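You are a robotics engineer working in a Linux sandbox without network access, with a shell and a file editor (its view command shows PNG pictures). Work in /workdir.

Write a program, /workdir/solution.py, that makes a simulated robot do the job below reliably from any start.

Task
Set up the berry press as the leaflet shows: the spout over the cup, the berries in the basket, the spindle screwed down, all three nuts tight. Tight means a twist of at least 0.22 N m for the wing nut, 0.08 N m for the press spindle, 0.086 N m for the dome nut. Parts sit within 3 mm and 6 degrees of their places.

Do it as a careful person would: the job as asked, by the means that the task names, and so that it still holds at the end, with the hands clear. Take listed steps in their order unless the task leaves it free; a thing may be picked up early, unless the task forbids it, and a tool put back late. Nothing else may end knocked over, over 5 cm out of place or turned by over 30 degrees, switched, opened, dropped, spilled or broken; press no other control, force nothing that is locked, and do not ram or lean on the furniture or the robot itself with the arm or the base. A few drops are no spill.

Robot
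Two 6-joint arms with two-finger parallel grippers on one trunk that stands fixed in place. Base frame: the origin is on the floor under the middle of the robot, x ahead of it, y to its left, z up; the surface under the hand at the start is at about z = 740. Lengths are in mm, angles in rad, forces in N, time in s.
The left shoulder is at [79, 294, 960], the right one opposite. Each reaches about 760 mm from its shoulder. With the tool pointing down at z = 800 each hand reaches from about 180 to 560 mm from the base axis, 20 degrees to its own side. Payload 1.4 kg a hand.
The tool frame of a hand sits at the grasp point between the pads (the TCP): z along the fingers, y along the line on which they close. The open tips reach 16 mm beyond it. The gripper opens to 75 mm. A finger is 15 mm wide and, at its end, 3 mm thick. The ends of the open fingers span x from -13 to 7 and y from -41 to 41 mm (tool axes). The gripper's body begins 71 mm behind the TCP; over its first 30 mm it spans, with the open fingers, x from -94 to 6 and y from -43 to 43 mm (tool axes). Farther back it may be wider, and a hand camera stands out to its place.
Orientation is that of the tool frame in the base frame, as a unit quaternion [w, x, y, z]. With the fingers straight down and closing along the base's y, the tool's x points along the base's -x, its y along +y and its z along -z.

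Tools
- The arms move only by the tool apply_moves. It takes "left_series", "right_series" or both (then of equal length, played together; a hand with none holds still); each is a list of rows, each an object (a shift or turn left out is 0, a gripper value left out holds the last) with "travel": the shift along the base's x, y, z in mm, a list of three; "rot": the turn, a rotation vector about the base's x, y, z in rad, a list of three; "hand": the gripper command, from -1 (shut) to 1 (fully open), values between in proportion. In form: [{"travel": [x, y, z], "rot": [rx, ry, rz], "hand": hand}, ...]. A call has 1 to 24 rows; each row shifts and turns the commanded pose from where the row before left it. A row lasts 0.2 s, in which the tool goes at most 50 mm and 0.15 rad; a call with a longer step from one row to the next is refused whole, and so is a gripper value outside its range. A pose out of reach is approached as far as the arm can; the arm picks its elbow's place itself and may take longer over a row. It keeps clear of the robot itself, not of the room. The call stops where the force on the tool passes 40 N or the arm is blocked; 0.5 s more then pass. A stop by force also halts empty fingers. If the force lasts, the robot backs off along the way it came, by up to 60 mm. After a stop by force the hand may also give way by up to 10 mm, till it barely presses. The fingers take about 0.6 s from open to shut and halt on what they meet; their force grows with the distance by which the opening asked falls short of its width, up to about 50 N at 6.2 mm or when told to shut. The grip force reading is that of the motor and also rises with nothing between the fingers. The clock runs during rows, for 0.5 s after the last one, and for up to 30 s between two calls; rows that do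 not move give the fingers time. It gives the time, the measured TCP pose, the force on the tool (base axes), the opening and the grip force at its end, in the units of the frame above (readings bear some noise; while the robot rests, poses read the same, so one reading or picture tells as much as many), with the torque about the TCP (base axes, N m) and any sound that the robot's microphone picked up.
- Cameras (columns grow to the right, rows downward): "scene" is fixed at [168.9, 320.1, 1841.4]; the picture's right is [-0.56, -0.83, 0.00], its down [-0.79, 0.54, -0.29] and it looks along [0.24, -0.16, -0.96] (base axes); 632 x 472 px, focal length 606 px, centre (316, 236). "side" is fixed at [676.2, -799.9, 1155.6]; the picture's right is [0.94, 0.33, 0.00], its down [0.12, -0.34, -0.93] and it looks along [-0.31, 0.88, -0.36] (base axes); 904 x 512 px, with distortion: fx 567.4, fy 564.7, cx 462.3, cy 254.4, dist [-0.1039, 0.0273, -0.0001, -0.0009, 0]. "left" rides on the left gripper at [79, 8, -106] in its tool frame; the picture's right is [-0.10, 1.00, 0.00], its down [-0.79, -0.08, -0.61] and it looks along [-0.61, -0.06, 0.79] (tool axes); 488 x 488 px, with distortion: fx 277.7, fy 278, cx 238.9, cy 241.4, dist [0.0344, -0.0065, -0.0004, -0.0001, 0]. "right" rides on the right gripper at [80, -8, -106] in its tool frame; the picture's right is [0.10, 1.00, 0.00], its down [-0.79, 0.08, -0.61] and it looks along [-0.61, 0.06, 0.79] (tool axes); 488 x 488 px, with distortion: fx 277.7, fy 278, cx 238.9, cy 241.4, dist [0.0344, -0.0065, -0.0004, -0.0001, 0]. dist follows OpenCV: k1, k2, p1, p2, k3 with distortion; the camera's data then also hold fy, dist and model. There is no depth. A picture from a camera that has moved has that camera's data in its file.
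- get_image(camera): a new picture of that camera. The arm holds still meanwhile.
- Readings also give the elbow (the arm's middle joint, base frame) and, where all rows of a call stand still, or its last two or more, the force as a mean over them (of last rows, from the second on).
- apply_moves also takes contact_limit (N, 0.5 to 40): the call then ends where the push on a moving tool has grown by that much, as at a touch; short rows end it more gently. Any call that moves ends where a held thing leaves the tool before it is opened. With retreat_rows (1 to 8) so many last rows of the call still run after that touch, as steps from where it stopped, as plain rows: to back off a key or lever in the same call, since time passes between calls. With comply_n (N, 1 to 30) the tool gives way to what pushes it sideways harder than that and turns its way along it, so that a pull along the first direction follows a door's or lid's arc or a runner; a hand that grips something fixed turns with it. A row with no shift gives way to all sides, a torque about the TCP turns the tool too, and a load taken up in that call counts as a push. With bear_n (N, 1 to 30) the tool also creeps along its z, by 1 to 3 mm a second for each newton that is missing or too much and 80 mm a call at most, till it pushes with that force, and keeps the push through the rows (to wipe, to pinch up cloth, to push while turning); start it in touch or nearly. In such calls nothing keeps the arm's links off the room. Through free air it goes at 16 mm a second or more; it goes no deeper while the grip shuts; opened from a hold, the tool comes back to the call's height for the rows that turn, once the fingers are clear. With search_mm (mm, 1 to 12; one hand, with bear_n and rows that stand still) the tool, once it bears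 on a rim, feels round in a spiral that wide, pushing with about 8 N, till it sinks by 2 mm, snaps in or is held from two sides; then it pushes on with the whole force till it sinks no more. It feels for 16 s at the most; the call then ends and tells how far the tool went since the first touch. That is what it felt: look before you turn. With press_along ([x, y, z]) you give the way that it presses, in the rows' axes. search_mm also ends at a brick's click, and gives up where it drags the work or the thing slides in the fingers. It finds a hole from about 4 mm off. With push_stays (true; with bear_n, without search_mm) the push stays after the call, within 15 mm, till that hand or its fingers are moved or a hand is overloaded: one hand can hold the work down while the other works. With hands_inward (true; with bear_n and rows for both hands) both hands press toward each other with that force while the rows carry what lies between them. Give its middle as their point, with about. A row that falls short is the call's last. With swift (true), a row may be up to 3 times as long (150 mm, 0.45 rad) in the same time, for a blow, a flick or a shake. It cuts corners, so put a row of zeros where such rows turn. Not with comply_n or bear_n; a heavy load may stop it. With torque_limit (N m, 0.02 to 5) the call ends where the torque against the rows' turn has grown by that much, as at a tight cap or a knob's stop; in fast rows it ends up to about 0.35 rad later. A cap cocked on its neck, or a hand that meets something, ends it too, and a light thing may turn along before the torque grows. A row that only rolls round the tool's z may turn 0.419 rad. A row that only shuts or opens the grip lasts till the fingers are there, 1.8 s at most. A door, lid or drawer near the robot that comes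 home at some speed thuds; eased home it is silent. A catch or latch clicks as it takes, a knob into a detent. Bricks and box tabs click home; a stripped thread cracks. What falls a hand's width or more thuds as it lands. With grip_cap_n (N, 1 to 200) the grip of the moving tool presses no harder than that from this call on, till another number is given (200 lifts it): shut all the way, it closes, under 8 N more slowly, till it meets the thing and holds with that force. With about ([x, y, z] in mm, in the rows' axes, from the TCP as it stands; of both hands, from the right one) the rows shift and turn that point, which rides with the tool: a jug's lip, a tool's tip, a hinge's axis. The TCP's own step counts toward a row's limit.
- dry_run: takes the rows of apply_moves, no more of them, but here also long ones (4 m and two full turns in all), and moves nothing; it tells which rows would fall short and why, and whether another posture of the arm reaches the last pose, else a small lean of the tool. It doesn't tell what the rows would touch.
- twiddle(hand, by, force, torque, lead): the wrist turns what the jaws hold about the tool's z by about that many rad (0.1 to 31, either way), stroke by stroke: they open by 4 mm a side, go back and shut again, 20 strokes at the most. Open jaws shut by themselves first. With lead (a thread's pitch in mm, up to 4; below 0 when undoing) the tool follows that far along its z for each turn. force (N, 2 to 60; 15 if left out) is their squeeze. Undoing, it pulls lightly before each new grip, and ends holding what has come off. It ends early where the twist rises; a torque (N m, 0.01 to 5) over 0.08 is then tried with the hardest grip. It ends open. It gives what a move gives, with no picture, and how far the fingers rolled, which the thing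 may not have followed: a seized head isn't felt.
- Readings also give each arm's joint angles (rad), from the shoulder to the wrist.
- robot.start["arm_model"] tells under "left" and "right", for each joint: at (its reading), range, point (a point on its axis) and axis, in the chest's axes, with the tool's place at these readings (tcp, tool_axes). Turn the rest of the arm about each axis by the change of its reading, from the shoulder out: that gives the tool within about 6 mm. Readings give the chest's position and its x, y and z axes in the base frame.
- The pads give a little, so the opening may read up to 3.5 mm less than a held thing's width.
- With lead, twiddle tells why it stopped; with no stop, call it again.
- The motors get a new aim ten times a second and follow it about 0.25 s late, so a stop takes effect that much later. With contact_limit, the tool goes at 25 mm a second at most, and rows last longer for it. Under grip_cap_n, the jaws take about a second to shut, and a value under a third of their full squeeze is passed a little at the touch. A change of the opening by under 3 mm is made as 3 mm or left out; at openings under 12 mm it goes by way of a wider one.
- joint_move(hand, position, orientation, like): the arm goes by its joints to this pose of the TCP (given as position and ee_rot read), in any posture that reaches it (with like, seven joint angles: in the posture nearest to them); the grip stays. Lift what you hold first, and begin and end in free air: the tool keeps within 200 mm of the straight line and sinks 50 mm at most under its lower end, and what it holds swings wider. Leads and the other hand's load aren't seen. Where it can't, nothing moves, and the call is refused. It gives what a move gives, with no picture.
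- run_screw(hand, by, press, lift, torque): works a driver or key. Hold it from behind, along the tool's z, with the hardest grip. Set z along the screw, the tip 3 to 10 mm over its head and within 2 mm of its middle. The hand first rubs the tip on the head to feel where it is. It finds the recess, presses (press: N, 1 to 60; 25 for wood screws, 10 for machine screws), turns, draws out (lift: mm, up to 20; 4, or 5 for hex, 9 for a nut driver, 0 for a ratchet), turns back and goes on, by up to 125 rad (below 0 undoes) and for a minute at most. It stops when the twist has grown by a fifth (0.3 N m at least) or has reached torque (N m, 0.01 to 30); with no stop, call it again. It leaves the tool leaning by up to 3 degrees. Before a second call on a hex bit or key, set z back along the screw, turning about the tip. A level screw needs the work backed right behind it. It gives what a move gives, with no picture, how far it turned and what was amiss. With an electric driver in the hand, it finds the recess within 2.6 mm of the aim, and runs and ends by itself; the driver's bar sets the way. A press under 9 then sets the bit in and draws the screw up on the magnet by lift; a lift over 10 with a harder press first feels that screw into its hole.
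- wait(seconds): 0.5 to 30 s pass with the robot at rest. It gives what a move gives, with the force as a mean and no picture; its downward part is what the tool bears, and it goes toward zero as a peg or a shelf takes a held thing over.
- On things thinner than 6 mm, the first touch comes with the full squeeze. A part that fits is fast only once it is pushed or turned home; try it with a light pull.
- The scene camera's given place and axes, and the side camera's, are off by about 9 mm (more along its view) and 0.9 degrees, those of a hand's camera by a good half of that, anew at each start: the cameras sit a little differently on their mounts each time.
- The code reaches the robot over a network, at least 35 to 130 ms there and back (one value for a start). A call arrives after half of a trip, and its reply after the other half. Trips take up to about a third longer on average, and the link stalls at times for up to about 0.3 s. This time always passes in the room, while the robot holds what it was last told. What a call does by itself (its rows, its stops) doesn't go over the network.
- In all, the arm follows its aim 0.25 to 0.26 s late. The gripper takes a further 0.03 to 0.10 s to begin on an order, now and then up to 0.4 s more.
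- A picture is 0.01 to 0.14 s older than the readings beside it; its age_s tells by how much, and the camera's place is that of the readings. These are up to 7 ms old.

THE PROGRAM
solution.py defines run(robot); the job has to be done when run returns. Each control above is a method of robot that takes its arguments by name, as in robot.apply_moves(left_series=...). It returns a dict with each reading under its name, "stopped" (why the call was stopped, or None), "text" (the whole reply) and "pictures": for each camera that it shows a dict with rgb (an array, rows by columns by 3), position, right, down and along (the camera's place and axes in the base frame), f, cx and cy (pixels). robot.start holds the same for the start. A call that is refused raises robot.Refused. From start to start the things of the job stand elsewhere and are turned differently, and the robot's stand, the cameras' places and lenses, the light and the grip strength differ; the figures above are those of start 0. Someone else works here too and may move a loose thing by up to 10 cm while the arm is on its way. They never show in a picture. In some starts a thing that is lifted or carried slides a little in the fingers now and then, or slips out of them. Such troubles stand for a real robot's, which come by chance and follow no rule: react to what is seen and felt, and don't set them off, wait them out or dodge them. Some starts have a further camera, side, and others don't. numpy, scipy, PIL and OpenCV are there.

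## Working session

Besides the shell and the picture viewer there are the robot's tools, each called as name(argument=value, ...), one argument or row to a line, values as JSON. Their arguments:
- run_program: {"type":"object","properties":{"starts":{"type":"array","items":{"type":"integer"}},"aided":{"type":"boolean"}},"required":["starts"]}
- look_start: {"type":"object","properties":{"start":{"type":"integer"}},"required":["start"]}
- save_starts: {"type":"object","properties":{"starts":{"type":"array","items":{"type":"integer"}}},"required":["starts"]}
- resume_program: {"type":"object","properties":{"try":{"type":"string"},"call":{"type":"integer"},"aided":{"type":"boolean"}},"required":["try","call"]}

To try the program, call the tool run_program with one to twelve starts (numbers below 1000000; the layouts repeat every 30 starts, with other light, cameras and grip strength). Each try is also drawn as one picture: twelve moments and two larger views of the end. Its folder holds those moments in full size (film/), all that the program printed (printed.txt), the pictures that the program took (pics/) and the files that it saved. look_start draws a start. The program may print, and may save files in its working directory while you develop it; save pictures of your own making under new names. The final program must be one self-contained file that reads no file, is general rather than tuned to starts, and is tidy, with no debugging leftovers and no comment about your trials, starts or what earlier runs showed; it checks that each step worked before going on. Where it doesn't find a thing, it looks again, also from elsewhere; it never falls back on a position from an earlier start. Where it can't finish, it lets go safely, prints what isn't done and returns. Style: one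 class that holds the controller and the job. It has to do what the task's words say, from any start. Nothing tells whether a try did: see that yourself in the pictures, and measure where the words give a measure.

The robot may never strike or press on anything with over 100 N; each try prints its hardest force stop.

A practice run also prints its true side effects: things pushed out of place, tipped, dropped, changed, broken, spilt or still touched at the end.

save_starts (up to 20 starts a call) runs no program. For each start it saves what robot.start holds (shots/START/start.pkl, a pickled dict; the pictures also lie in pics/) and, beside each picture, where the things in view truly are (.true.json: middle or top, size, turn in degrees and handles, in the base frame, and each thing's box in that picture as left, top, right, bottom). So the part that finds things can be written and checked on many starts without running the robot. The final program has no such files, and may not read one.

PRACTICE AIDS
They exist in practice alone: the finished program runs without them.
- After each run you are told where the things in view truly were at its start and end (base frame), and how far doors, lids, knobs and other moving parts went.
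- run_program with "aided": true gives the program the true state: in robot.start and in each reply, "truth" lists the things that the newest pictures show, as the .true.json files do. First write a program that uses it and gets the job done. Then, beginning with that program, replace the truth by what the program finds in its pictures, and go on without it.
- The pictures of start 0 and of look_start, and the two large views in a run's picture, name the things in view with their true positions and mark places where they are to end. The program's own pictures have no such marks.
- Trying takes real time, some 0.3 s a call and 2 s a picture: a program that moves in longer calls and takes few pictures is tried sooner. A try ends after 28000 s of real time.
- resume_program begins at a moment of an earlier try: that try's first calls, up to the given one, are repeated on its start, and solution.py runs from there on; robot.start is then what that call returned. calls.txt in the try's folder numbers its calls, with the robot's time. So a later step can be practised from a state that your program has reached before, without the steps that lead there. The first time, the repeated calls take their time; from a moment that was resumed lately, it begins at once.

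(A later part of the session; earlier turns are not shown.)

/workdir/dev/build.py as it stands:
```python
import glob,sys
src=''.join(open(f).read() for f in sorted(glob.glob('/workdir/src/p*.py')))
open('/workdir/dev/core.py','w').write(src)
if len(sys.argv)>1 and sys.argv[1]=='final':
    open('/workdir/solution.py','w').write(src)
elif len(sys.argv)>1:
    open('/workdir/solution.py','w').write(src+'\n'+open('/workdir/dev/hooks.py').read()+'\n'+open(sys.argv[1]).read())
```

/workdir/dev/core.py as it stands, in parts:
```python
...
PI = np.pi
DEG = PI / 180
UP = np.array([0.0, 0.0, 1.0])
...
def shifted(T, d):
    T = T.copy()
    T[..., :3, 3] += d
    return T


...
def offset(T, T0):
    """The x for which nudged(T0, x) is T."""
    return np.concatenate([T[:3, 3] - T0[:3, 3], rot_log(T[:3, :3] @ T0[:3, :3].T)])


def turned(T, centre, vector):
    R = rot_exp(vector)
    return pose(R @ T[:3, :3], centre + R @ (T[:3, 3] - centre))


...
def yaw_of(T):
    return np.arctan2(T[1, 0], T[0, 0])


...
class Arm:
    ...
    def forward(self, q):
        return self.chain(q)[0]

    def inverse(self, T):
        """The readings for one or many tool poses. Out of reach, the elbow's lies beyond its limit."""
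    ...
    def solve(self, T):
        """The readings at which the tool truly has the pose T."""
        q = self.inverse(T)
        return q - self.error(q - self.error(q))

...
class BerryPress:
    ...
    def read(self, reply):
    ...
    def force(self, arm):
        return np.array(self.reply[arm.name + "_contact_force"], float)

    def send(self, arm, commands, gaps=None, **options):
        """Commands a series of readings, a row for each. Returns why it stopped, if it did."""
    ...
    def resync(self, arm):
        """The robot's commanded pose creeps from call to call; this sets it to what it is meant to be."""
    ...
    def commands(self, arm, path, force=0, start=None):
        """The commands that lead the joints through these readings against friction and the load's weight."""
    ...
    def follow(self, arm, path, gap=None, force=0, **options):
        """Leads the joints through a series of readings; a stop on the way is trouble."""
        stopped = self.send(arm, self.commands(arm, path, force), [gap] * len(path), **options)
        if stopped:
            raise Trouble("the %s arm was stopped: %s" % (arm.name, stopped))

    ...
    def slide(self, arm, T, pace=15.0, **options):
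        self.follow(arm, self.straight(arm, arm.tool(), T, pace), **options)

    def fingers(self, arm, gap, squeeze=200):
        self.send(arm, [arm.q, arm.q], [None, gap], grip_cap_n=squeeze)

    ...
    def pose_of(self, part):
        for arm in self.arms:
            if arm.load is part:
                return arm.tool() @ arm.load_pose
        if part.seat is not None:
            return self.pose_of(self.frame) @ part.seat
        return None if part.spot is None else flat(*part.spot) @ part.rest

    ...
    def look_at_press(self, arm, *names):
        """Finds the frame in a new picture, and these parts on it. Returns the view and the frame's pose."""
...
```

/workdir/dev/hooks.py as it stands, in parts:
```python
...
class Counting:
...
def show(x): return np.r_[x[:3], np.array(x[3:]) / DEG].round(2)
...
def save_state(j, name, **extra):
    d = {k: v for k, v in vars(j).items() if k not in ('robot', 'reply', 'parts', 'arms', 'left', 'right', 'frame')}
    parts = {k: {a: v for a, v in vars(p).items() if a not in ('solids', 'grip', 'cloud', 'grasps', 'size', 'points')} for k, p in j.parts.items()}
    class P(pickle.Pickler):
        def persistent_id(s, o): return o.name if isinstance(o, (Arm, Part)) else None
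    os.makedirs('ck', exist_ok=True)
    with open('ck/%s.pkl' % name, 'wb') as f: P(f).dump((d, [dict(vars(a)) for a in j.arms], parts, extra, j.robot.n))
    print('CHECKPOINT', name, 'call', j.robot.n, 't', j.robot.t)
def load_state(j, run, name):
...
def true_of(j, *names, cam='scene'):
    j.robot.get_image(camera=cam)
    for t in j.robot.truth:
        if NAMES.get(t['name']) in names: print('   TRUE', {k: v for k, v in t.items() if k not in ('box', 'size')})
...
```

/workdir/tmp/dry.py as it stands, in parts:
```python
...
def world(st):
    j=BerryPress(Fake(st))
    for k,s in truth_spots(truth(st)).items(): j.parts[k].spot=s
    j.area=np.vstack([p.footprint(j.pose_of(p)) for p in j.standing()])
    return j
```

```bash
cd /workdir && cat runs/020*/out.txt | cut -c1-200 | grep -v "frame share" | grep -v "252.0, -229"
```

```text
   see 0155 wing 1 share 0.61 chi 0.0 [-0.35  0.26 -0.35  0.32  0.34 -0.19]
   line up [ 0.95  0.9   0.55 -0.3  -0.56  0.32]
[ 1.04  0.64  1.06  1.42  1.3  -1.45]
peck pos [-0.98  0.7   8.94] lean [-0.09  0.08] yaw 147 F [2.6 3.6 1.2] M [-0.05, 0.11, -0.02] gap 16.8 q6 -1.45 253.7
wiggle pos [-0.98  0.33  7.84] lean [0.47 0.27] yaw 147 F [2.3 2.7 3.3] M [-0.07, 0.1, 0.0] gap 16.8 q6 -1.45 257.6
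CHECKPOINT on call 158 t 257.6
turn pos [-1.06  0.24  7.66] lean [0.54 0.19] yaw 103 F [1.1 0.4 0.8] M [0.07, 0.04, 0.08] gap 16.8 q6 -0.66 259.7
turn pos [-1.48  0.54  7.6 ] lean [ 0.43 -0.28] yaw 58 F [1.7 1.5 1.5] M [0.03, 0.1, 0.07] gap 16.8 q6 0.10 261.4
turn pos [-1.53  0.65  6.84] lean [ 0.08 -0.35] yaw 13 F [-2.  -6.1  0.2] M [0.26, -0.01, 0.05] gap 16.8 q6 0.88 263.3
turn pos [-1.36  0.07  6.86] lean [-0.48 -0.49] yaw -31 F [ 0.1 -1.6  0.9] M [-0.35, 0.24, 0.09] gap 16.8 q6 1.67 265.0
pull pos [-0.49  0.57  8.23] lean [-0.44 -0.75] yaw -31 F [ 0.2 -0.5 -6.7] M [-0.13, 0.1, 0.01] gap 16.8 q6 1.67 266.2
back pos [-1.25  0.41  6.95] lean [-0.51 -0.59] yaw -31 F [-0.2 -2.2  0.1] M [-0.08, 0.15, 0.03] gap 16.8 q6 1.67 267.4
   TRUE {'name': 'wing nut', 'centre': [271.0, 77.0, 925.0], 'yaw': -33.0, 'tilt': 0, 'foot_top_z': [915.0, 936.0]}
returned pos [-1.21 -0.04  6.94] lean [0.61 0.55] yaw 149 F [-2.3 -3.  -2. ] M [0.0, -0.05, -0.01] gap 49.8 q6 -1.49 273.0
shut pos [-0.67 -0.14  7.34] lean [0.52 0.59] yaw 149 F [-0.1  0.9 -0.9] M [0.08, -0.02, 0.0] gap 16.8 q6 -1.48 274.6
turn pos [ 0.58 -0.84  7.1 ] lean [0.86 0.21] yaw 104 F [1.9 4.5 3.1] M [-0.06, 0.05, 0.07] gap 16.8 q6 -0.69 276.4
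turn pos [-1.57 -0.13  6.62] lean [ 1.04 -0.12] yaw 60 F [ 0.7 -0.2  0.7] M [0.14, -0.03, 0.08] gap 16.8 q6 0.07 278.1
turn pos [-1.75  0.56  6.32] lean [ 0.7  -0.72] yaw 15 F [1.5 0.4 4. ] M [0.06, -0.03, 0.04] gap 16.8 q6 0.84 279.9
turn pos [-1.56  0.57  5.92] lean [-0.09 -1.16] yaw -29 F [-0.2 -1.5  1.6] M [-0.42, 0.27, 0.09] gap 16.8 q6 1.64 281.7
   TRUE {'name': 'wing nut', 'centre': [271.0, 77.0, 925.0], 'yaw': 149.0, 'tilt': 0, 'foot_top_z': [914.0, 935.0]}
returned pos [-0.24 -0.26  7.08] lean [0.14 1.11] yaw 151 F [-1.6 -2.   0.4] M [0.01, 0.0, -0.03] gap 49.8 q6 -1.51 287.0
shut pos [ 0.19 -1.11  7.27] lean [0.06 1.25] yaw 151 F [-1.4 -2.5  0.2] M [0.05, -0.02, 0.01] gap 16.8 q6 -1.51 288.4
turn pos [ 0.9  -2.2   7.23] lean [0.92 1.19] yaw 106 F [2.  4.8 2.2] M [-0.01, 0.1, 0.06] gap 16.8 q6 -0.72 290.1
turn pos [-0.23 -2.39  6.75] lean [1.48 0.16] yaw 61 F [1.8 4.9 4.3] M [-0.17, -0.02, 0.11] gap 16.8 q6 0.05 291.9
turn pos [-1.17 -0.9   6.13] lean [ 1.21 -1.03] yaw 17 F [0.5 1.4 3.6] M [-0.3, -0.06, 0.04] gap 16.8 q6 0.81 293.7
turn pos [-2.44  1.24  6.21] lean [ 0.17 -1.8 ] yaw -27 F [1.8 0.7 1.8] M [0.0, 0.1, 0.1] gap 16.8 q6 1.60 295.5
   TRUE {'name': 'wing nut', 'centre': [271.0, 77.0, 924.0], 'yaw': -29.0, 'tilt': 0, 'foot_top_z': [914.0, 935.0]}
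returned pos [ 0.76 -1.25  5.51] lean [-0.27  2.07] yaw 153 F [-1.8 -3.2 -0.3] M [0.02, -0.04, -0.02] gap 49.8 q6 -1.54 300.9
shut pos [ 1.13 -1.74  5.72] lean [-0.14  2.06] yaw 152 F [0.5 0.5 0.1] M [0.06, 0.0, -0.03] gap 17.0 q6 -1.54 302.0
turn pos [ 1.43 -3.43  5.65] lean [1.29 2.31] yaw 108 F [1.2 3.2 2. ] M [0.19, -0.39, 0.08] gap 17.0 q6 -0.75 303.8
turn pos [-0.61 -3.12  5.23] lean [2.63 0.97] yaw 63 F [0.1 3.8 1.9] M [-0.01, -0.15, 0.12] gap 17.0 q6 0.01 305.6
turn pos [-1.99 -1.26  5.19] lean [ 2.51 -1.22] yaw 19 F [2.5 4.6 3.2] M [-0.37, -0.08, 0.1] gap 17.0 q6 0.76 307.3
turn pos [-2.48  1.08  4.34] lean [ 0.97 -2.83] yaw -25 F [-1.7 -2.  -0.3] M [-0.37, 0.13, 0.08] gap 17.0 q6 1.55 309.1
   TRUE {'name': 'wing nut', 'centre': [271.0, 77.0, 923.0], 'yaw': 153.0, 'tilt': 0, 'foot_top_z': [913.0, 934.0]}
returned pos [-0.2  -1.37  4.99] lean [-0.98  2.93] yaw 155 F [-2.1 -4.2 -1.2] M [0.05, -0.03, 0.0] gap 50.0 q6 -1.57 314.4
shut pos [ 0.35 -1.64  5.29] lean [-1.11  2.85] yaw 155 F [-0.6  0.6  0.5] M [0.06, -0.03, 0.04] gap 17.0 q6 -1.57 315.6
turn pos [ 1.1  -2.79  4.82] lean [0.9 3.4] yaw 110 F [-1.3 -0.2  0.1] M [0.16, -0.19, 0.09] gap 17.0 q6 -0.80 317.4
turn pos [-0.25 -2.41  4.49] lean [3.05 1.95] yaw 66 F [0.5 3.2 1.8] M [-0.03, -0.06, 0.08] gap 17.0 q6 -0.04 319.2
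turn pos [-0.69 -1.49  4.53] lean [ 3.48 -0.67] yaw 22 F [2.3 5.6 3.3] M [-0.18, -0.03, 0.1] gap 17.0 q6 0.72 320.9
turn pos [-2.15  0.32  3.76] lean [ 2.12 -3.08] yaw -23 F [-3.  -5.  -0.3] M [-0.01, 0.02, 0.07] gap 17.0 q6 1.50 322.7
   TRUE {'name': 'wing nut', 'centre': [271.0, 77.0, 923.0], 'yaw': -25.0, 'tilt': 0, 'foot_top_z': [912.0, 933.0]}
returned pos [-0.2  -1.43  4.53] lean [-1.92  3.4 ] yaw 157 F [-1.5 -2.7 -0.8] M [0.04, 0.08, -0.03] gap 50.0 q6 -1.61 328.0
shut pos [ 0.25 -1.2   4.73] lean [-2.05  3.33] yaw 157 F [0.7 0.2 1.8] M [0.17, -0.07, 0.01] gap 17.0 q6 -1.60 329.2
turn pos [ 0.81 -2.05  4.38] lean [0.44 3.95] yaw 113 F [2.1 3.4 2.9] M [-0.05, -0.09, 0.07] gap 17.0 q6 -0.83 330.9
turn pos [-0.27 -2.16  4.14] lean [3.14 2.8 ] yaw 68 F [0.7 2.9 1.8] M [0.02, -0.02, 0.05] gap 16.8 q6 -0.08 332.7
turn pos [-0.54 -1.38  3.98] lean [ 3.73 -0.26] yaw 24 F [2.1 4.  2.7] M [-0.1, -0.04, 0.11] gap 16.8 q6 0.67 334.5
turn pos [-1.62  0.54  3.41] lean [ 2.39 -2.89] yaw -20 F [1.4 2.6 5.2] M [-0.43, 0.17, 0.09] gap 16.8 q6 1.46 336.2
   TRUE {'name': 'wing nut', 'centre': [271.0, 77.0, 922.0], 'yaw': 158.0, 'tilt': 0, 'foot_top_z': [912.0, 933.0]}
returned pos [-0.36 -0.53  3.41] lean [-2.22  3.03] yaw 160 F [-2.1 -4.2 -1.2] M [0.02, 0.0, -0.02] gap 49.8 q6 -1.64 341.6
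shut pos [-0.06 -0.83  3.51] lean [-2.2   3.05] yaw 159 F [0.7 0.7 1. ] M [0.27, -0.07, 0.02] gap 17.0 q6 -1.64 342.9
turn pos [ 0.87 -2.24  3.27] lean [0.07 4.18] yaw 115 F [2.6 6.3 4.1] M [0.04, -0.01, 0.06] gap 17.0 q6 -0.87 344.7
turn pos [ 0.03 -2.13  2.12] lean [2.85 2.96] yaw 71 F [-1.1 -0.9  1.2] M [-0.05, -0.05, 0.07] gap 16.8 q6 -0.11 346.6
turn pos [-0.59 -1.49  2.45] lean [3.91 0.38] yaw 26 F [1.4 4.4 2.9] M [-0.09, -0.04, 0.08] gap 16.8 q6 0.64 348.4
turn pos [-1.48  0.17  2.18] lean [ 2.65 -2.56] yaw -18 F [0.6 1.5 4. ] M [-0.5, 0.11, 0.05] gap 16.8 q6 1.41 350.2
   TRUE {'name': 'wing nut', 'centre': [271.0, 77.0, 922.0], 'yaw': -19.0, 'tilt': 0, 'foot_top_z': [911.0, 932.0]}
returned pos [ 0.14 -1.33  2.4 ] lean [-2.66  2.99] yaw 162 F [-1.8 -3.3 -1.8] M [0.03, 0.01, -0.05] gap 49.8 q6 -1.69 355.7
shut pos [ 0.75 -1.63  2.4 ] lean [-2.66  3.  ] yaw 162 F [-0.5 -2.  -0.2] M [0.23, -0.06, -0.03] gap 17.0 q6 -1.68 357.0
```

```bash
cd /workdir && tail -n 4 runs/020*/calls.txt; cat > dev/t_b.py <<'EOF'
def turn(j, arm, T, centre, a0, a1, force, step=0.14, **o):
    n = int(abs(a1 - a0) / step) + 1
    path = [arm.solve(turned(T, centre, (a0 + (a1 - a0) * k / n) * UP)) for k in range(1, n + 1)]
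    return j.send(arm, j.commands(arm, path, -force * UP), **o)
def run(robot):
    robot = Counting(robot); j = BerryPress(robot); e = load_state(j, '020_start3', 'on'); j.read(robot.start); robot.n = 229
    arm, tool, c = e['arm'], e['tool'], e['c']; part = arm.load; arm.command = arm.forward(arm.q); j.resync(arm)
    def rep(tag):
        P = j.pose_of(part); print(tag, 'pos', P[:3, 3] - c, 'lean', (P[:2, 2] / DEG), 'yaw %.1f' % (yaw_of(P) / DEG), 'F', j.force(arm), 'M', j.reply[arm.name + '_moment'], 'gap', arm.gap, 'lag6 %.3f' % (arm.inverse(arm.command)[5] - arm.q[5]), robot.t)
    z = 2.4; tight = False
    for s in range(8):
        T = shifted(tool, (-0.8, 0.3, z)); cc = c + (-0.8, 0.3, 0)
        turn(j, arm, T, cc, 0.2, 0, 0); j.resync(arm); j.fingers(arm, 0); rep('shut')
        if s == 2: save_state(j, 'near', tool=tool, arm=arm, c=c)
        n = 18 if s >= 2 else 2
        for k in range(n):
            turn(j, arm, T, cc, -PI * k / n, -PI * (k + 1) / n, 1); rep('turn %d' % k)
            if abs(j.reply[arm.name + '_moment'][2]) > 0.2: tight = True
        j.fingers(arm, 50); j.look_at_press(arm); true_of(j, 'wing', cam=arm.name)
        z = max(z - 0.63, 0)
        turn(j, arm, T, cc, -PI, 0.2, 0, step=0.25, swift=True)
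        if tight: break
EOF
python3 dev/build.py dev/t_b.py
```

```text
227 351.6 s get_image
228 354.9 s apply_moves
229 355.7 s joint_move
230 357.0 s apply_moves
```

resume_program(
  try="020_start3",
  call=229,
  aided=true,
)

```text
start 3: the program ran to its end; ended at 384 s after 19 calls; force stops 0; side effects: none; picture: runs/021_start3/film.png
truly, at the start (base frame, mm): berry press frame middle [349.0, 38.0, 830.0], turned -3.0 degrees; enamel juice cup middle [533.0, 85.0, 757.0], turned -149.0 degrees; spouted juice pan middle [486.0, 301.0, 750.0], turned -91.0 degrees; grooved drain disc middle [346.0, 197.0, 745.0], turned 151.0 degrees; perforated press basket middle [282.0, 436.0, 774.0], turned -135.0 degrees; muslin berry parcel middle [468.0, 419.0, 761.0], turned -73.0 degrees; pressing plate middle [450.0, -276.0, 756.0], turned 24.0 degrees; press yoke middle [547.0, -153.0, 750.0], turned 107.0 degrees; cross handle middle [637.0, 37.0, 745.0], turned 99.0 degrees; wing nut middle [590.0, -360.0, 750.0], turned 31.0 degrees; wing nut middle [252.0, -229.0, 750.0], turned -120.0 degrees; press spindle middle [680.0, -113.0, 751.0], turned 18.0 degrees; dome nut middle [378.0, -286.0, 750.0], turned 36.0 degrees; spindle holder middle [445.0, -110.0, 753.0], turned -90.0 degrees; leaflet middle [723.0, 338.0, 873.0], turned -89.0 degrees
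truly, at the end (base frame, mm): berry press frame middle [349.0, 38.0, 830.0], turned -3.0 degrees; enamel juice cup middle [345.0, -19.0, 769.0], turned 148.0 degrees; spouted juice pan middle [349.0, 57.0, 802.0], turned -3.0 degrees; perforated press basket middle [348.0, 73.0, 830.0], turned 176.0 degrees; pressing plate middle [348.0, 72.0, 864.0], turned 71.0 degrees; press yoke middle [351.0, 72.0, 902.0], turned -4.0 degrees; cross handle middle [637.0, 37.0, 745.0], turned 99.0 degrees; wing nut middle [271.0, 77.0, 920.0], turned -11.0 degrees; wing nut middle [252.0, -229.0, 750.0], turned -120.0 degrees; press spindle middle [680.0, -113.0, 751.0], turned 18.0 degrees; dome nut middle [378.0, -286.0, 750.0], turned 36.0 degrees; spindle holder middle [445.0, -110.0, 753.0], turned -90.0 degrees
```

```bash
cd /workdir && cat runs/021*/out.txt | cut -c1-200 | grep -v "frame share" | grep -v "252.0, -229" | awk '!/^turn/ || NR%4==0 || NR>'$(( $(grep -v "frame share" runs/021*/out.txt | grep -v "252.0, -229" | wc -l) - 24 ))
```

```text
shut pos [-1.26  0.05  0.5 ] lean [0.05 0.17] yaw 147.4 F [-1.6 -1.  -0.9] M [0.02, -0.05, -0.02] gap 16.2 lag6 -0.001 359.8
turn 0 pos [-0.51  1.85  0.34] lean [-0.08 -0.24] yaw 57.5 F [2.4 3.2 2.2] M [-0.11, 0.08, 0.11] gap 16.0 lag6 0.011 362.8
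turn 1 pos [-0.61 -0.43  0.08] lean [0.36 0.29] yaw -31.6 F [-1.5 -4.5  0.4] M [0.09, 0.23, 0.2] gap 15.8 lag6 0.031 365.7
   TRUE {'name': 'wing nut', 'centre': [271.0, 77.0, 921.0], 'yaw': 169.0, 'tilt': 0, 'foot_top_z': [911.0, 932.0]}
shut pos [-1.03  0.27  0.24] lean [0.21 0.18] yaw 147.1 F [-0.2 -0.5 -0.5] M [0.15, -0.1, -0.02] gap 15.8 lag6 0.001 373.5
turn 0 pos [-0.52  1.22  0.29] lean [-0.1  -0.08] yaw 58.8 F [ 1.7  2.5 -0.2] M [-0.22, 0.06, 0.23] gap 15.8 lag6 0.033 376.4
turn 1 pos [-0.82 -0.62 -0.08] lean [0.32 0.18] yaw -31.8 F [-1.  -4.5 -0.2] M [0.05, 0.36, 0.12] gap 15.8 lag6 0.026 379.4
   TRUE {'name': 'wing nut', 'centre': [271.0, 77.0, 920.0], 'yaw': -11.0, 'tilt': 0, 'foot_top_z': [910.0, 931.0]}
```

```bash
cd /workdir && cat > dev/t_b.py <<'EOF'
def arc(arm, T, centre, a0, a1, step=0.14):
    n = int(abs(a1 - a0) / step) + 1
    return [arm.solve(turned(T, centre, (a0 + (a1 - a0) * k / n) * UP)) for k in range(1, n + 1)]
def run(robot):
    robot = Counting(robot); j = BerryPress(robot); e = load_state(j, '020_start3', 'on'); j.read(robot.start); robot.n = 229
    arm, tool, c = e['arm'], e['tool'], e['c']; part = arm.load; arm.command = arm.forward(arm.q); j.resync(arm)
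    def rep(tag):
        P = j.pose_of(part); print(tag, 'pos', P[:3, 3] - c, 'yaw %.1f' % (yaw_of(P) / DEG), 'F', j.force(arm), 'M', j.reply[arm.name + '_moment'], 'gap', arm.gap, 'lag6 %.3f' % (arm.inverse(arm.command)[5] - arm.q[5]), robot.t)
    z = 3.5; tight = 0; a = 0.2
    for s in range(9):
        T = shifted(tool, (-0.8, 0.3, z + 2.5)); cc = c + (-0.8, 0.3, 0)
        j.send(arm, j.commands(arm, arc(arm, shifted(T, 8 * UP), cc, a, 0, 0.25) + [arm.solve(shifted(T, h * UP)) for h in (4, 1.5, 0)]), swift=True)
        j.resync(arm); j.fingers(arm, 0); rep('shut')
        if s == 3: save_state(j, 'near', tool=tool, arm=arm, c=c)
        n = 18 if s >= 3 else 2
        for k in range(n):
            j.send(arm, j.commands(arm, arc(arm, T, cc, -PI * k / n, -PI * (k + 1) / n)))
            m = abs(j.reply[arm.name + '_moment'][2]); tight += m > 0.15
            if tight or k % 6 == 1: rep('turn %d' % k)
        j.fingers(arm, 50); j.look_at_press(arm); true_of(j, 'wing', cam=arm.name)
        z = max(z - 0.63, 0); a = -PI
        if tight > 10: break
EOF
python3 dev/build.py dev/t_b.py
```

```text
(no output)
```

resume_program(
  try="020_start3",
  call=229,
  aided=true,
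)

```text
start 3: the program ran to its end; ended at 549 s after 169 calls; force stops 0; side effects: none; picture: runs/022_start3/film.png
truly, at the start (base frame, mm): berry press frame middle [349.0, 38.0, 830.0], turned -3.0 degrees; enamel juice cup middle [533.0, 85.0, 757.0], turned -149.0 degrees; spouted juice pan middle [486.0, 301.0, 750.0], turned -91.0 degrees; grooved drain disc middle [346.0, 197.0, 745.0], turned 151.0 degrees; perforated press basket middle [282.0, 436.0, 774.0], turned -135.0 degrees; muslin berry parcel middle [468.0, 419.0, 761.0], turned -73.0 degrees; pressing plate middle [450.0, -276.0, 756.0], turned 24.0 degrees; press yoke middle [547.0, -153.0, 750.0], turned 107.0 degrees; cross handle middle [637.0, 37.0, 745.0], turned 99.0 degrees; wing nut middle [590.0, -360.0, 750.0], turned 31.0 degrees; wing nut middle [252.0, -229.0, 750.0], turned -120.0 degrees; press spindle middle [680.0, -113.0, 751.0], turned 18.0 degrees; dome nut middle [378.0, -286.0, 750.0], turned 36.0 degrees; spindle holder middle [445.0, -110.0, 753.0], turned -90.0 degrees; leaflet middle [723.0, 338.0, 873.0], turned -89.0 degrees
truly, at the end (base frame, mm): berry press frame middle [348.0, 38.0, 830.0], turned -3.0 degrees; enamel juice cup middle [345.0, -19.0, 769.0], turned 148.0 degrees; spouted juice pan middle [348.0, 57.0, 802.0], turned -2.0 degrees; perforated press basket middle [348.0, 73.0, 830.0], turned 176.0 degrees; pressing plate middle [348.0, 72.0, 864.0], turned 72.0 degrees; press yoke middle [350.0, 72.0, 902.0], turned -3.0 degrees; cross handle middle [637.0, 37.0, 745.0], turned 99.0 degrees; wing nut middle [270.0, 77.0, 918.0], turned 130.0 degrees; wing nut middle [252.0, -229.0, 750.0], turned -120.0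 degrees; press spindle middle [680.0, -113.0, 751.0], turned 18.0 degrees; dome nut middle [378.0, -286.0, 750.0], turned 36.0 degrees; spindle holder middle [445.0, -110.0, 753.0], turned -90.0 degrees
```

```bash
cd /workdir && cat runs/022*/out.txt | cut -c1-200 | grep -v "frame share" | grep -v "252.0, -229"
```

```text
shut pos [-0.69 -0.22  4.5 ] yaw 147.5 F [-1.8 -0.7 -0.9] M [0.01, 0.0, 0.0] gap 16.2 lag6 0.000 360.0
turn 1 pos [-0.52 -0.35  3.8 ] yaw -32.8 F [-1.7 -2.6  0.5] M [0.18, -0.11, 0.1] gap 15.5 lag6 0.007 365.9
   TRUE {'name': 'wing nut', 'centre': [271.0, 77.0, 921.0], 'yaw': 168.0, 'tilt': 0, 'foot_top_z': [911.0, 932.0]}
shut pos [-0.08 -0.01  9.36] yaw 147.1 F [-0.6  0.1 -0.6] M [-0.02, 0.02, -0.04] gap 15.5 lag6 0.001 373.3
turn 1 pos [-0.33  0.31  8.61] yaw -32.6 F [1.4 1.8 2.7] M [-0.03, 0.02, 0.01] gap 15.5 lag6 0.008 379.6
   TRUE {'name': 'wing nut', 'centre': [271.0, 77.0, 920.0], 'yaw': -11.0, 'tilt': 0, 'foot_top_z': [910.0, 931.0]}
shut pos [-0.56  0.07  8.39] yaw 147.0 F [-0.3 -0.5  0. ] M [0.05, -0.08, 0.02] gap 15.5 lag6 -0.001 386.9
turn 1 pos [ 0.01 -0.4   7.46] yaw -32.3 F [-1.4 -4.   1. ] M [-0.14, 0.1, 0.06] gap 15.5 lag6 0.015 392.8
   TRUE {'name': 'wing nut', 'centre': [271.0, 77.0, 920.0], 'yaw': 170.0, 'tilt': 0, 'foot_top_z': [909.0, 930.0]}
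shut pos [-0.04 -0.05  9.15] yaw 147.1 F [-0.5 -0.8  0. ] M [-0.02, 0.0, 0.0] gap 15.5 lag6 -0.000 400.1
CHECKPOINT near call 257 t 400.1
turn 1 pos [-1.27  0.76  9.4 ] yaw 127.4 F [2.9 4.5 4. ] M [-0.09, 0.23, 0.09] gap 15.5 lag6 0.008 402.1
turn 7 pos [-0.7   0.78  9.02] yaw 67.7 F [2.6 3.3 3.2] M [-0.17, -0.03, 0.1] gap 15.5 lag6 0.015 407.8
turn 13 pos [-0.07  0.7   8.2 ] yaw 7.8 F [ 0.1 -1.5  4.1] M [-0.2, 0.02, 0.08] gap 15.5 lag6 0.017 413.7
   TRUE {'name': 'wing nut', 'centre': [271.0, 77.0, 919.0], 'yaw': -10.0, 'tilt': 0, 'foot_top_z': [909.0, 930.0]}
shut pos [-0.88  0.28  6.6 ] yaw 147.3 F [ 0.3 -0.1 -0.5] M [0.02, -0.01, 0.03] gap 15.5 lag6 -0.000 425.0
turn 1 pos [-1.23  1.38  6.76] yaw 127.7 F [1.9 2.5 1.8] M [0.18, -0.16, 0.1] gap 15.5 lag6 0.014 426.9
turn 7 pos [-0.2   1.72  6.46] yaw 67.8 F [1.2 2.9 1.7] M [0.0, 0.01, 0.07] gap 15.5 lag6 0.016 432.7
turn 13 pos [0.42 0.64 5.89] yaw 7.3 F [-1.  -4.8  0.5] M [-0.24, 0.06, 0.1] gap 15.5 lag6 0.009 438.6
   TRUE {'name': 'wing nut', 'centre': [271.0, 77.0, 919.0], 'yaw': 170.0, 'tilt': 0, 'foot_top_z': [908.0, 929.0]}
shut pos [-0.4  -0.78 12.98] yaw 146.9 F [-0.4 -1.  -0.2] M [-0.05, -0.01, 0.0] gap 0.0 lag6 -0.002 449.6
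turn 1 pos [ 1.04  0.39 11.84] yaw 126.8 F [2.  3.8 3.6] M [-0.05, 0.03, 0.03] gap 0.0 lag6 -0.000 451.6
turn 7 pos [ 2.44  0.46 12.22] yaw 67.2 F [2.9 1.9 4.2] M [-0.02, 0.02, 0.07] gap 0.0 lag6 0.010 457.3
turn 13 pos [ 1.09 -1.92 11.99] yaw 7.2 F [ 0.1 -2.1  3.8] M [0.03, 0.0, 0.08] gap 0.0 lag6 0.010 463.0
   TRUE {'name': 'wing nut', 'centre': [271.0, 77.0, 919.0], 'yaw': 157.0, 'tilt': 0, 'foot_top_z': [908.0, 929.0]}
shut pos [ 1.1   0.22 12.34] yaw 147.1 F [1.7 1.3 0.6] M [-0.03, 0.0, 0.0] gap 0.0 lag6 0.000 474.4
turn 1 pos [ 2.36  1.09 11.72] yaw 127.0 F [2.5 3.7 2. ] M [-0.02, 0.05, 0.03] gap 0.0 lag6 0.006 476.3
turn 7 pos [ 3.52  0.64 12.03] yaw 67.2 F [2.7 2.3 5.3] M [-0.07, 0.03, 0.05] gap 0.0 lag6 0.011 482.1
turn 12 pos [ 4.3  -2.76 10.32] yaw 18.4 F [-1.5 -4.1  2.5] M [-0.02, -0.01, 0.25] gap 0.0 lag6 0.035 486.8
turn 13 pos [ 4.01 -3.58 10.6 ] yaw 9.4 F [-0.5 -4.2  1.8] M [-0.14, -0.02, 0.39] gap 0.0 lag6 0.050 487.8
turn 14 pos [ 4.36 -4.87 10.6 ] yaw 0.4 F [ 0.1 -1.2  2.8] M [-0.21, -0.07, 0.64] gap 0.0 lag6 0.070 488.8
turn 15 pos [ 2.91 -4.98 10.61] yaw -8.5 F [ 0.4 -5.5  3.1] M [-0.15, 0.17, 0.73] gap 0.0 lag6 0.087 489.8
turn 16 pos [ 2.14 -5.58 10.67] yaw -17.2 F [ 0.2 -6.2  1.7] M [-0.3, 0.09, 0.91] gap 0.0 lag6 0.107 490.9
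turn 17 pos [ 2.57 -6.97 10.8 ] yaw -25.7 F [ 1.4 -2.7  1.5] M [-0.52, 0.09, 1.33] gap 0.0 lag6 0.136 491.9
   TRUE {'name': 'wing nut', 'centre': [271.0, 77.0, 918.0], 'yaw': 106.0, 'tilt': 0, 'foot_top_z': [908.0, 929.0]}
shut pos [-7.34 -5.75 14.98] yaw 146.0 F [-2.  -2.6 -0.1] M [0.01, 0.02, -0.03] gap 0.0 lag6 -0.003 504.0
turn 0 pos [-7.35 -4.99 14.82] yaw 136.9 F [2.7 2.4 6. ] M [-0.09, 0.16, 0.08] gap 0.0 lag6 -0.001 505.0
turn 1 pos [-6.8 -4.3 14.6] yaw 127.0 F [1.2 2.6 6.2] M [-0.09, 0.13, 0.09] gap 0.0 lag6 0.001 505.9
turn 2 pos [-2.18 -2.01 11.67] yaw 117.2 F [0.8 2.8 4.2] M [-0.04, 0.06, 0.05] gap 0.0 lag6 0.009 506.9
turn 3 pos [-3.02 -0.86 11.75] yaw 107.2 F [1.7 2.8 4.8] M [-0.08, 0.06, 0.07] gap 0.0 lag6 0.005 507.8
turn 4 pos [-1.66 -0.71 11.66] yaw 97.3 F [2.3 3.4 2.8] M [-0.03, 0.02, 0.03] gap 0.0 lag6 0.009 508.8
turn 5 pos [-2.04  0.44 11.84] yaw 87.4 F [2.1 3.  3.5] M [-0.06, 0.01, 0.06] gap 0.0 lag6 0.007 509.8
turn 6 pos [ 0.07 -0.34 12.04] yaw 77.0 F [2.4 4.2 5.7] M [-0.05, 0.04, 0.04] gap 0.0 lag6 0.005 510.7
turn 7 pos [-0.94  0.16 11.42] yaw 67.4 F [ 0.8 -0.4  3.7] M [-0.04, 0.06, 0.03] gap 0.0 lag6 0.010 511.6
turn 8 pos [-0.75  0.13 10.93] yaw 57.4 F [-1.7 -3.1  3.9] M [0.03, 0.03, 0.03] gap 0.0 lag6 0.009 512.6
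turn 9 pos [ 0.47 -0.96 11.42] yaw 47.3 F [-0.8 -1.1  3.9] M [0.05, 0.01, 0.03] gap 0.0 lag6 0.011 513.6
turn 10 pos [-0.34 -0.66 11.32] yaw 37.4 F [-1.3 -4.   2.2] M [0.04, 0.02, 0.08] gap 0.0 lag6 0.010 514.5
turn 11 pos [-0.37 -1.15 11.32] yaw 27.5 F [-1.1 -2.6  3.3] M [0.03, 0.01, 0.02] gap 0.0 lag6 0.013 515.5
turn 12 pos [-0.72 -1.69 11.21] yaw 17.6 F [-1.7 -4.6  1.7] M [0.01, 0.05, 0.02] gap 0.0 lag6 0.015 516.4
turn 13 pos [-0.71 -1.92 11.42] yaw 7.6 F [ 0.7 -0.4  5. ] M [0.04, 0.03, 0.07] gap 0.0 lag6 0.014 517.4
turn 14 pos [-1.74 -1.8  11.02] yaw -2.3 F [-3.5 -6.3  1.3] M [0.03, 0.05, 0.02] gap 0.0 lag6 0.014 518.4
turn 15 pos [-0.11 -3.16 11.23] yaw -12.8 F [-2.6 -5.1  1.2] M [0.02, 0.05, 0.07] gap 0.0 lag6 0.012 519.4
turn 16 pos [-2.18 -2.06 11.14] yaw -22.5 F [-3.1 -7.   1.4] M [0.07, -0.03, 0.04] gap 0.0 lag6 0.011 520.5
turn 17 pos [-2.42 -1.99 11.47] yaw -32.6 F [-2.  -2.8  2. ] M [0.01, -0.02, 0.04] gap 0.0 lag6 0.009 521.5
   TRUE {'name': 'wing nut', 'centre': [270.0, 77.0, 919.0], 'yaw': -124.0, 'tilt': 0, 'foot_top_z': [908.0, 929.0]}
shut pos [-1.18 -0.19  5.98] yaw 147.1 F [-2.  -3.6 -0.4] M [0.22, -0.15, 0.0] gap 39.0 lag6 0.005 529.3
turn 0 pos [-0.83  0.23  6.27] yaw 137.4 F [4.1 6.4 4.1] M [-0.43, 0.37, 0.07] gap 39.0 lag6 0.010 530.5
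turn 1 pos [-2.04  1.18  5.96] yaw 127.5 F [1.8 4.1 2.3] M [-0.3, 0.34, 0.07] gap 39.0 lag6 0.007 531.5
turn 2 pos [-0.38  0.49  6.15] yaw 117.3 F [3.8 6.7 3.8] M [-0.32, 0.42, 0.09] gap 39.0 lag6 0.007 532.6
turn 3 pos [-0.56  0.73  6.02] yaw 107.5 F [1.4 2.7 1.5] M [0.11, -0.24, 0.09] gap 39.0 lag6 0.011 533.6
turn 4 pos [-1.09  1.26  6.01] yaw 97.7 F [3.  4.4 2.8] M [0.06, -0.1, 0.11] gap 39.0 lag6 0.014 534.5
turn 5 pos [0.5  0.75 5.71] yaw 87.5 F [3.1 3.8 2.7] M [-0.09, 0.17, 0.08] gap 39.0 lag6 0.013 535.5
turn 6 pos [-0.95  1.59  5.91] yaw 77.8 F [2.3 4.  1.6] M [-0.05, -0.1, 0.08] gap 39.0 lag6 0.014 536.4
turn 7 pos [0.99 0.56 5.89] yaw 67.4 F [1.1 3.8 1.5] M [-0.14, -0.14, 0.09] gap 39.0 lag6 0.012 537.4
turn 8 pos [-0.67  1.46  5.29] yaw 57.8 F [-1.2 -2.9  1.3] M [-0.01, -0.07, 0.15] gap 39.0 lag6 0.015 538.6
turn 9 pos [1.02 0.6  5.09] yaw 48.9 F [-3.1 -5.1 -0.6] M [0.06, -0.08, 0.36] gap 39.0 lag6 0.037 539.5
turn 10 pos [-0.23  1.12  5.27] yaw 40.3 F [-0.9 -4.1 -0.1] M [0.0, 0.02, 0.56] gap 39.0 lag6 0.058 540.5
turn 11 pos [1.53 0.22 5.17] yaw 31.2 F [-0.3 -3.4  0.6] M [0.02, 0.03, 0.77] gap 39.0 lag6 0.080 541.5
turn 12 pos [1.63 0.9  4.84] yaw 22.7 F [-0.3 -5.3  0.7] M [0.06, 0.04, 0.89] gap 39.0 lag6 0.103 542.4
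turn 13 pos [4.62 0.12 5.06] yaw 9.5 F [-1.3 -3.6  0.1] M [-0.01, -0.02, 0.35] gap 38.2 lag6 0.052 543.4
   !! call 392 apply_moves stopped: stopped in row 2 (right hand): the held thing left the tool; the commanded pose is now the measured one
turn 14 pos [ 5.85 -4.46  3.85] yaw -2.9 F [-0.4 -0.8  1.1] M [0.46, -0.02, -0.02] gap 25.5 lag6 0.000 544.8
turn 15 pos [ 2.94 -3.61  3.55] yaw -14.5 F [-2.2 -7.3 -0.2] M [0.55, -0.06, -0.32] gap 23.0 lag6 -0.015 545.7
turn 16 pos [ 0.84 -1.09  3.4 ] yaw -24.3 F [-0.9 -3.6  1. ] M [-0.05, 0.09, -0.11] gap 15.8 lag6 -0.016 546.7
turn 17 pos [ 0.3  -1.19  3.57] yaw -29.6 F [ 1.6 -2.   0.5] M [-0.14, 0.19, 0.48] gap 15.8 lag6 0.064 547.6
   TRUE {'name': 'wing nut', 'centre': [270.0, 77.0, 918.0], 'yaw': 130.0, 'tilt': 0, 'foot_top_z': [908.0, 929.0]}
```

```bash
cd /workdir
cat tmp/dry.py; cat > tmp/t2.py <<'EOF'
import sys; sys.path.insert(0,'/workdir/tmp'); from dry import *
j=world(3); j.robot.n=0
e=load_state(j,'020_start3','on'); arm,tool,c=e['arm'],e['tool'],e['c']
def arc(arm, T, centre, a0, a1, step=0.14):
    n = int(abs(a1 - a0) / step) + 1
    return [arm.solve(turned(T, centre, (a0 + (a1 - a0) * k / n) * UP)) for k in range(1, n + 1)]
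T=shifted(tool,(-0.8,0.3,4)); cc=c+(-0.8,0.3,0)
arm.q=arm.solve(turned(T,cc,-PI*UP))
path=arc(arm, shifted(T, 8 * UP), cc, -PI, 0, 0.25) + [arm.solve(shifted(T, h * UP)) for h in (4, 1.5, 0)]
np.set_printoptions(precision=3)
for q,cm in zip(path,j.commands(arm,path)): print(q,(cm-q)*1000, show(offset(arm.tool(cm),arm.tool(q))))
EOF
python3 tmp/t2.py; grep "frame share" runs/022*/out.txt
```

```text
import sys,pickle,time; sys.path.insert(0,'/workdir/dev'); sys.path.insert(0,'/workdir/tmp')
import os; os.makedirs('/workdir/tmp/w',exist_ok=True); os.chdir('/workdir/tmp/w')
out=sys.stdout
exec(open('/workdir/dev/core.py').read()); exec(open('/workdir/dev/hooks.py').read()); sys.stdout=out
from lay import truth
class Fake:
    def __init__(s,st): s.start=pickle.load(open('/workdir/shots/%d/start.pkl'%st,'rb')); s.n=0; s.t=0
def world(st):
    j=BerryPress(Fake(st))
    for k,s in truth_spots(truth(st)).items(): j.parts[k].spot=s
    j.area=np.vstack([p.footprint(j.pose_of(p)) for p in j.standing()])
    return j
[1.061 0.619 1.146 1.324 1.811 1.453] [ -4.5   -13.033   6.35   -6.66   -7.057  -5.978] [ 0.73 -0.24  3.75  0.79  0.01  0.1 ]
[1.06  0.595 1.184 1.249 1.793 1.204] [ -4.5   -13.03    6.34   -6.74   -7.069  -5.976] [ 0.8  -0.25  3.74  0.79 -0.02  0.12]
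[1.059 0.575 1.218 1.183 1.76  0.958] [ -4.5   -13.028   6.331  -6.807  -7.079  -5.975] [ 0.86 -0.26  3.74  0.79 -0.04  0.14]
[1.058 0.559 1.245 1.129 1.717 0.715] [ -4.5   -13.025   6.325  -6.857  -7.085  -5.975] [ 0.93 -0.25  3.73  0.8  -0.07  0.16]
[1.057 0.549 1.263 1.09  1.664 0.476] [ -4.5   -13.023   6.321  -6.887  -7.088  -5.975] [ 0.98 -0.23  3.73  0.81 -0.09  0.17]
[1.055 0.543 1.273 1.068 1.606 0.239] [ -4.5   -13.021   6.32   -6.898  -7.088  -5.976] [ 1.03 -0.19  3.73  0.82 -0.11  0.18]
[1.054 0.542 1.275 1.064 1.546 0.004] [ -4.5   -13.02    6.321  -6.888  -7.084  -5.978] [ 1.06 -0.14  3.73  0.84 -0.12  0.18]
[ 1.053  0.547  1.267  1.078  1.486 -0.232] [-4.5   10.981 -7.675  6.141 -7.078 -5.98 ] [ 0.97 -0.29 -2.52 -0.3   0.53  0.17]
[ 1.052  0.556  1.25   1.11   1.43  -0.469] [-4.5   10.982 -7.669  6.189 -7.069 -5.982] [ 0.96 -0.24 -2.53 -0.28  0.53  0.16]
[ 1.051  0.571  1.226  1.158  1.383 -0.71 ] [-4.5   10.982 -7.661  6.252 -7.058 -5.984] [ 0.93 -0.21 -2.54 -0.26  0.54  0.15]
[ 1.05   0.59   1.194  1.219  1.345 -0.954] [-4.5   10.981 -7.652  6.329 -7.045 -5.986] [ 0.87 -0.19 -2.56 -0.24  0.55  0.13]
[ 1.05   0.612  1.156  1.291  1.32  -1.201] [-4.5   10.98  -7.641  6.415 -7.031 -5.989] [ 0.81 -0.19 -2.57 -0.23  0.57  0.1 ]
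[ 1.05   0.637  1.115  1.369  1.309 -1.451] [-4.5   10.979 -7.629  6.505 -7.016 -5.991] [ 0.73 -0.2  -2.59 -0.22  0.59  0.08]
[ 1.05   0.636  1.133  1.352  1.309 -1.451] [ -4.5   -13.021   6.371  -6.495  -7.016  -5.991] [ 0.97  0.21  3.75  0.93 -0.07  0.08]
[ 1.05   0.636  1.143  1.342  1.309 -1.451] [ -4.5   -13.022   6.37   -6.495  -7.016  -5.991] [ 0.98  0.23  3.75  0.93 -0.07  0.08]
[ 1.05   0.636  1.149  1.336  1.309 -1.451] [ -4.5   -13.022   6.37   -6.495  -7.016  -5.991] [ 0.98  0.24  3.75  0.93 -0.07  0.08]
   see 0237 frame share 0.64 chi 2.6 [-0.35  1.84  0.89  0.33 -0.08  0.27]
   see 0245 frame share 0.66 chi 1.9 [ 0.3   1.72  1.07  0.3  -0.14  0.2 ]
   see 0253 frame share 0.65 chi 1.0 [-0.15  1.46  0.73  0.22 -0.05  0.14]
   see 0277 frame share 0.66 chi 0.8 [ 0.67  0.86  0.75  0.18 -0.11  0.12]
   see 0301 frame share 0.66 chi 0.6 [ 0.15  1.11  0.72  0.2  -0.06  0.08]
   see 0325 frame share 0.65 chi 0.9 [ 0.15  1.61  0.63  0.22 -0.06  0.14]
   see 0349 frame share 0.62 chi 1.9 [ 1.32 -0.78  0.49  0.07 -0.06 -0.27]
   see 0373 frame share 0.64 chi 0.8 [ 1.2   0.07  0.69  0.12 -0.13 -0.04]
   see 0397 frame share 0.66 chi 2.3 [-1.01  1.45  0.62  0.27  0.06  0.25]
```

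```bash
cd /workdir && cat > dev/t_b.py <<'EOF'
def arc(arm, T, centre, a0, a1, step=0.14):
    n = int(abs(a1 - a0) / step) + 1
    return [arm.solve(turned(T, centre, (a0 + (a1 - a0) * k / n) * UP)) for k in range(1, n + 1)]
def run(robot):
    robot = Counting(robot); j = BerryPress(robot); e = load_state(j, '020_start3', 'on'); j.read(robot.start); robot.n = 229
    arm, tool, c = e['arm'], e['tool'], e['c']; part = arm.load; arm.command = arm.forward(arm.q); j.resync(arm)
    T = shifted(tool, (-0.8, 0.3, 28)); cc = c + (-0.8, 0.3, 0); j.slide(arm, T)
    def rep(tag): print(tag, show(offset(arm.tool(), T)), 'cmd-q', ((arm.inverse(arm.command) - arm.q) * 1000).round(1), 'q-goal', ((arm.q - arm.solve(T)) * 1000).round(1))
    for s in range(6):
        j.follow(arm, arc(arm, T, cc, 0, -PI))
        j.send(arm, j.commands(arm, arc(arm, shifted(T, 8 * UP), cc, -PI, 0, 0.25 if s < 3 else 0.14) + [arm.solve(shifted(T, h * UP)) for h in (4, 1.5, 0)]), swift=s < 3)
        rep('descended')
        if s % 3 == 0: j.read(robot.wait(seconds=1)); rep('  waited'); j.read(robot.wait(seconds=3)); rep('  waited')
        if s % 3 == 1: j.fingers(arm, 20); rep('  fingers'); j.fingers(arm, 50)
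        j.resync(arm); rep('  resynced')
EOF
python3 dev/build.py dev/t_b.py
```

```text
(no output)
```

resume_program(
  try="020_start3",
  call=229,
  aided=true,
)

```text
start 3: the program ran to its end; ended at 439 s after 31 calls; force stops 0; side effects: none; picture: runs/023_start3/film.png
truly, at the start (base frame, mm): berry press frame middle [349.0, 38.0, 830.0], turned -3.0 degrees; enamel juice cup middle [533.0, 85.0, 757.0], turned -149.0 degrees; spouted juice pan middle [486.0, 301.0, 750.0], turned -91.0 degrees; grooved drain disc middle [346.0, 197.0, 745.0], turned 151.0 degrees; perforated press basket middle [282.0, 436.0, 774.0], turned -135.0 degrees; muslin berry parcel middle [468.0, 419.0, 761.0], turned -73.0 degrees; pressing plate middle [450.0, -276.0, 756.0], turned 24.0 degrees; press yoke middle [547.0, -153.0, 750.0], turned 107.0 degrees; cross handle middle [637.0, 37.0, 745.0], turned 99.0 degrees; wing nut middle [590.0, -360.0, 750.0], turned 31.0 degrees; wing nut middle [252.0, -229.0, 750.0], turned -120.0 degrees; press spindle middle [680.0, -113.0, 751.0], turned 18.0 degrees; dome nut middle [378.0, -286.0, 750.0], turned 36.0 degrees; spindle holder middle [445.0, -110.0, 753.0], turned -90.0 degrees; leaflet middle [723.0, 338.0, 873.0], turned -89.0 degrees
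truly, at the end (base frame, mm): berry press frame middle [349.0, 38.0, 830.0], turned -3.0 degrees; enamel juice cup middle [345.0, -19.0, 769.0], turned 148.0 degrees; spouted juice pan middle [349.0, 57.0, 802.0], turned -3.0 degrees; perforated press basket middle [348.0, 73.0, 830.0], turned 176.0 degrees; pressing plate middle [348.0, 72.0, 864.0], turned 71.0 degrees; press yoke middle [351.0, 72.0, 902.0], turned -3.0 degrees; cross handle middle [637.0, 37.0, 745.0], turned 99.0 degrees; wing nut middle [271.0, 77.0, 922.0], turned -19.0 degrees; wing nut middle [252.0, -229.0, 750.0], turned -120.0 degrees; press spindle middle [680.0, -113.0, 751.0], turned 18.0 degrees; dome nut middle [378.0, -286.0, 750.0], turned 36.0 degrees; spindle holder middle [445.0, -110.0, 753.0], turned -90.0 degrees
```

```bash
cd /workdir && cat runs/023*/out.txt | cut -c1-200
```

```text
descended [ 0.68 -0.24  3.63  0.39 -0.2  -0.42] cmd-q [ -2.7  -5.7   8.9  -7.3  -6.8 -11.7] q-goal [-1.8 -7.3 -2.5  0.8 -0.2  5.7]
  waited [ 0.68 -0.24  3.63  0.39 -0.2  -0.42] cmd-q [ -2.7  -5.7   8.9  -7.3  -6.8 -11.7] q-goal [-1.8 -7.3 -2.5  0.8 -0.2  5.7]
  waited [ 0.68 -0.44  3.53  0.39 -0.2  -0.42] cmd-q [ -2.5  -4.8   7.   -6.3  -6.8 -11.5] q-goal [-2.  -8.2 -0.6 -0.2 -0.2  5.5]
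  resynced [ 0.68 -0.44  3.53  0.39 -0.2  -0.42] cmd-q [ -2.5  -4.8   7.   -6.3  -6.8 -11.5] q-goal [-2.  -8.2 -0.6 -0.2 -0.2  5.5]
descended [ 0.26 -0.65 -0.27  0.09 -0.12 -0.12] cmd-q [-3.6 -7.5 -3.8  0.8 -8.  -7.3] q-goal [-0.9 -5.6 10.2 -7.3  1.   1.3]
  fingers [-0.34 -0.76 -0.58 -0.11 -0.05  0.01] cmd-q [-1.4 -2.6  3.  -4.3 -0.7  1. ] q-goal [ 0.5 -3.   7.2 -3.   1.7  0.2]
  resynced [-0.24 -0.96 -0.68 -0.11 -0.05  0.02] cmd-q [ 0.4  0.7 -1.5  0.7  0.   0.4] q-goal [ 0.1 -3.7  8.7 -3.7  1.7 -0.2]
descended [ 0.38  0.07  4.84  0.64 -0.16 -0.44] cmd-q [ -2.6  -2.6   8.6  -6.5  -4.1 -12.1] q-goal [ -1.9 -10.4  -2.3  -0.   -2.9   6.1]
  resynced [ 0.38  0.07  4.84  0.64 -0.16 -0.44] cmd-q [ -2.6  -2.6   8.6  -6.5  -4.1 -12.1] q-goal [ -1.9 -10.4  -2.3  -0.   -2.9   6.1]
descended [-0.34  1.27  2.73  0.43 -0.23 -0.06] cmd-q [ 2.5 -8.5  9.9 -5.3 -6.8 -9.1] q-goal [ 2.  -4.5 -3.5 -1.2 -0.2  3.2]
  waited [-0.44  1.27  2.83  0.43 -0.23 -0.06] cmd-q [ 2.3 -8.3  9.9 -5.5 -6.9 -9.4] q-goal [ 2.2 -4.7 -3.5 -1.  -0.2  3.4]
  waited [-0.44  1.16  2.73  0.43 -0.23 -0.06] cmd-q [ 2.4 -7.8  8.7 -4.8 -6.8 -9.2] q-goal [ 2.1 -5.2 -2.3 -1.7 -0.2  3.2]
  resynced [-0.84  1.36  2.73  0.43 -0.23 -0.06] cmd-q [  1.3  -7.6   8.3  -4.3  -6.9 -10.3] q-goal [ 3.2 -5.5 -1.9 -2.1 -0.1  4.3]
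descended [-1.15  0.88  4.23  0.39 -0.11  0.32] cmd-q [  1.9  -8.3  15.6 -14.3  -5.2  -3. ] q-goal [ 2.6 -4.7 -9.2  7.8 -1.8 -3. ]
  fingers [-0.95  0.37  3.43  0.43  0.    0.32] cmd-q [ 1.8  1.6 -5.9  3.4  2.   1.9] q-goal [ 0.9 -6.3 -3.3  4.4 -3.8 -4.9]
  resynced [-0.55  0.07  3.43  0.41  0.01  0.22] cmd-q [ 1.1  0.1 -0.1 -0.  -0.1 -0.8] q-goal [-0.3 -6.4 -3.2  4.4 -3.7 -4.1]
descended [-1.64  0.66  2.03  0.11 -0.14  0.13] cmd-q [-0.  -9.1  8.1 -8.6 -8.2 -8.3] q-goal [ 4.5 -3.9 -1.7  2.1  1.2  2.3]
  resynced [-1.24  0.46  1.93  0.13 -0.14  0.24] cmd-q [ 1.  -9.2  7.8 -8.8 -8.1 -5.3] q-goal [ 3.5 -3.8 -1.4  2.3  1.1 -0.7]
```

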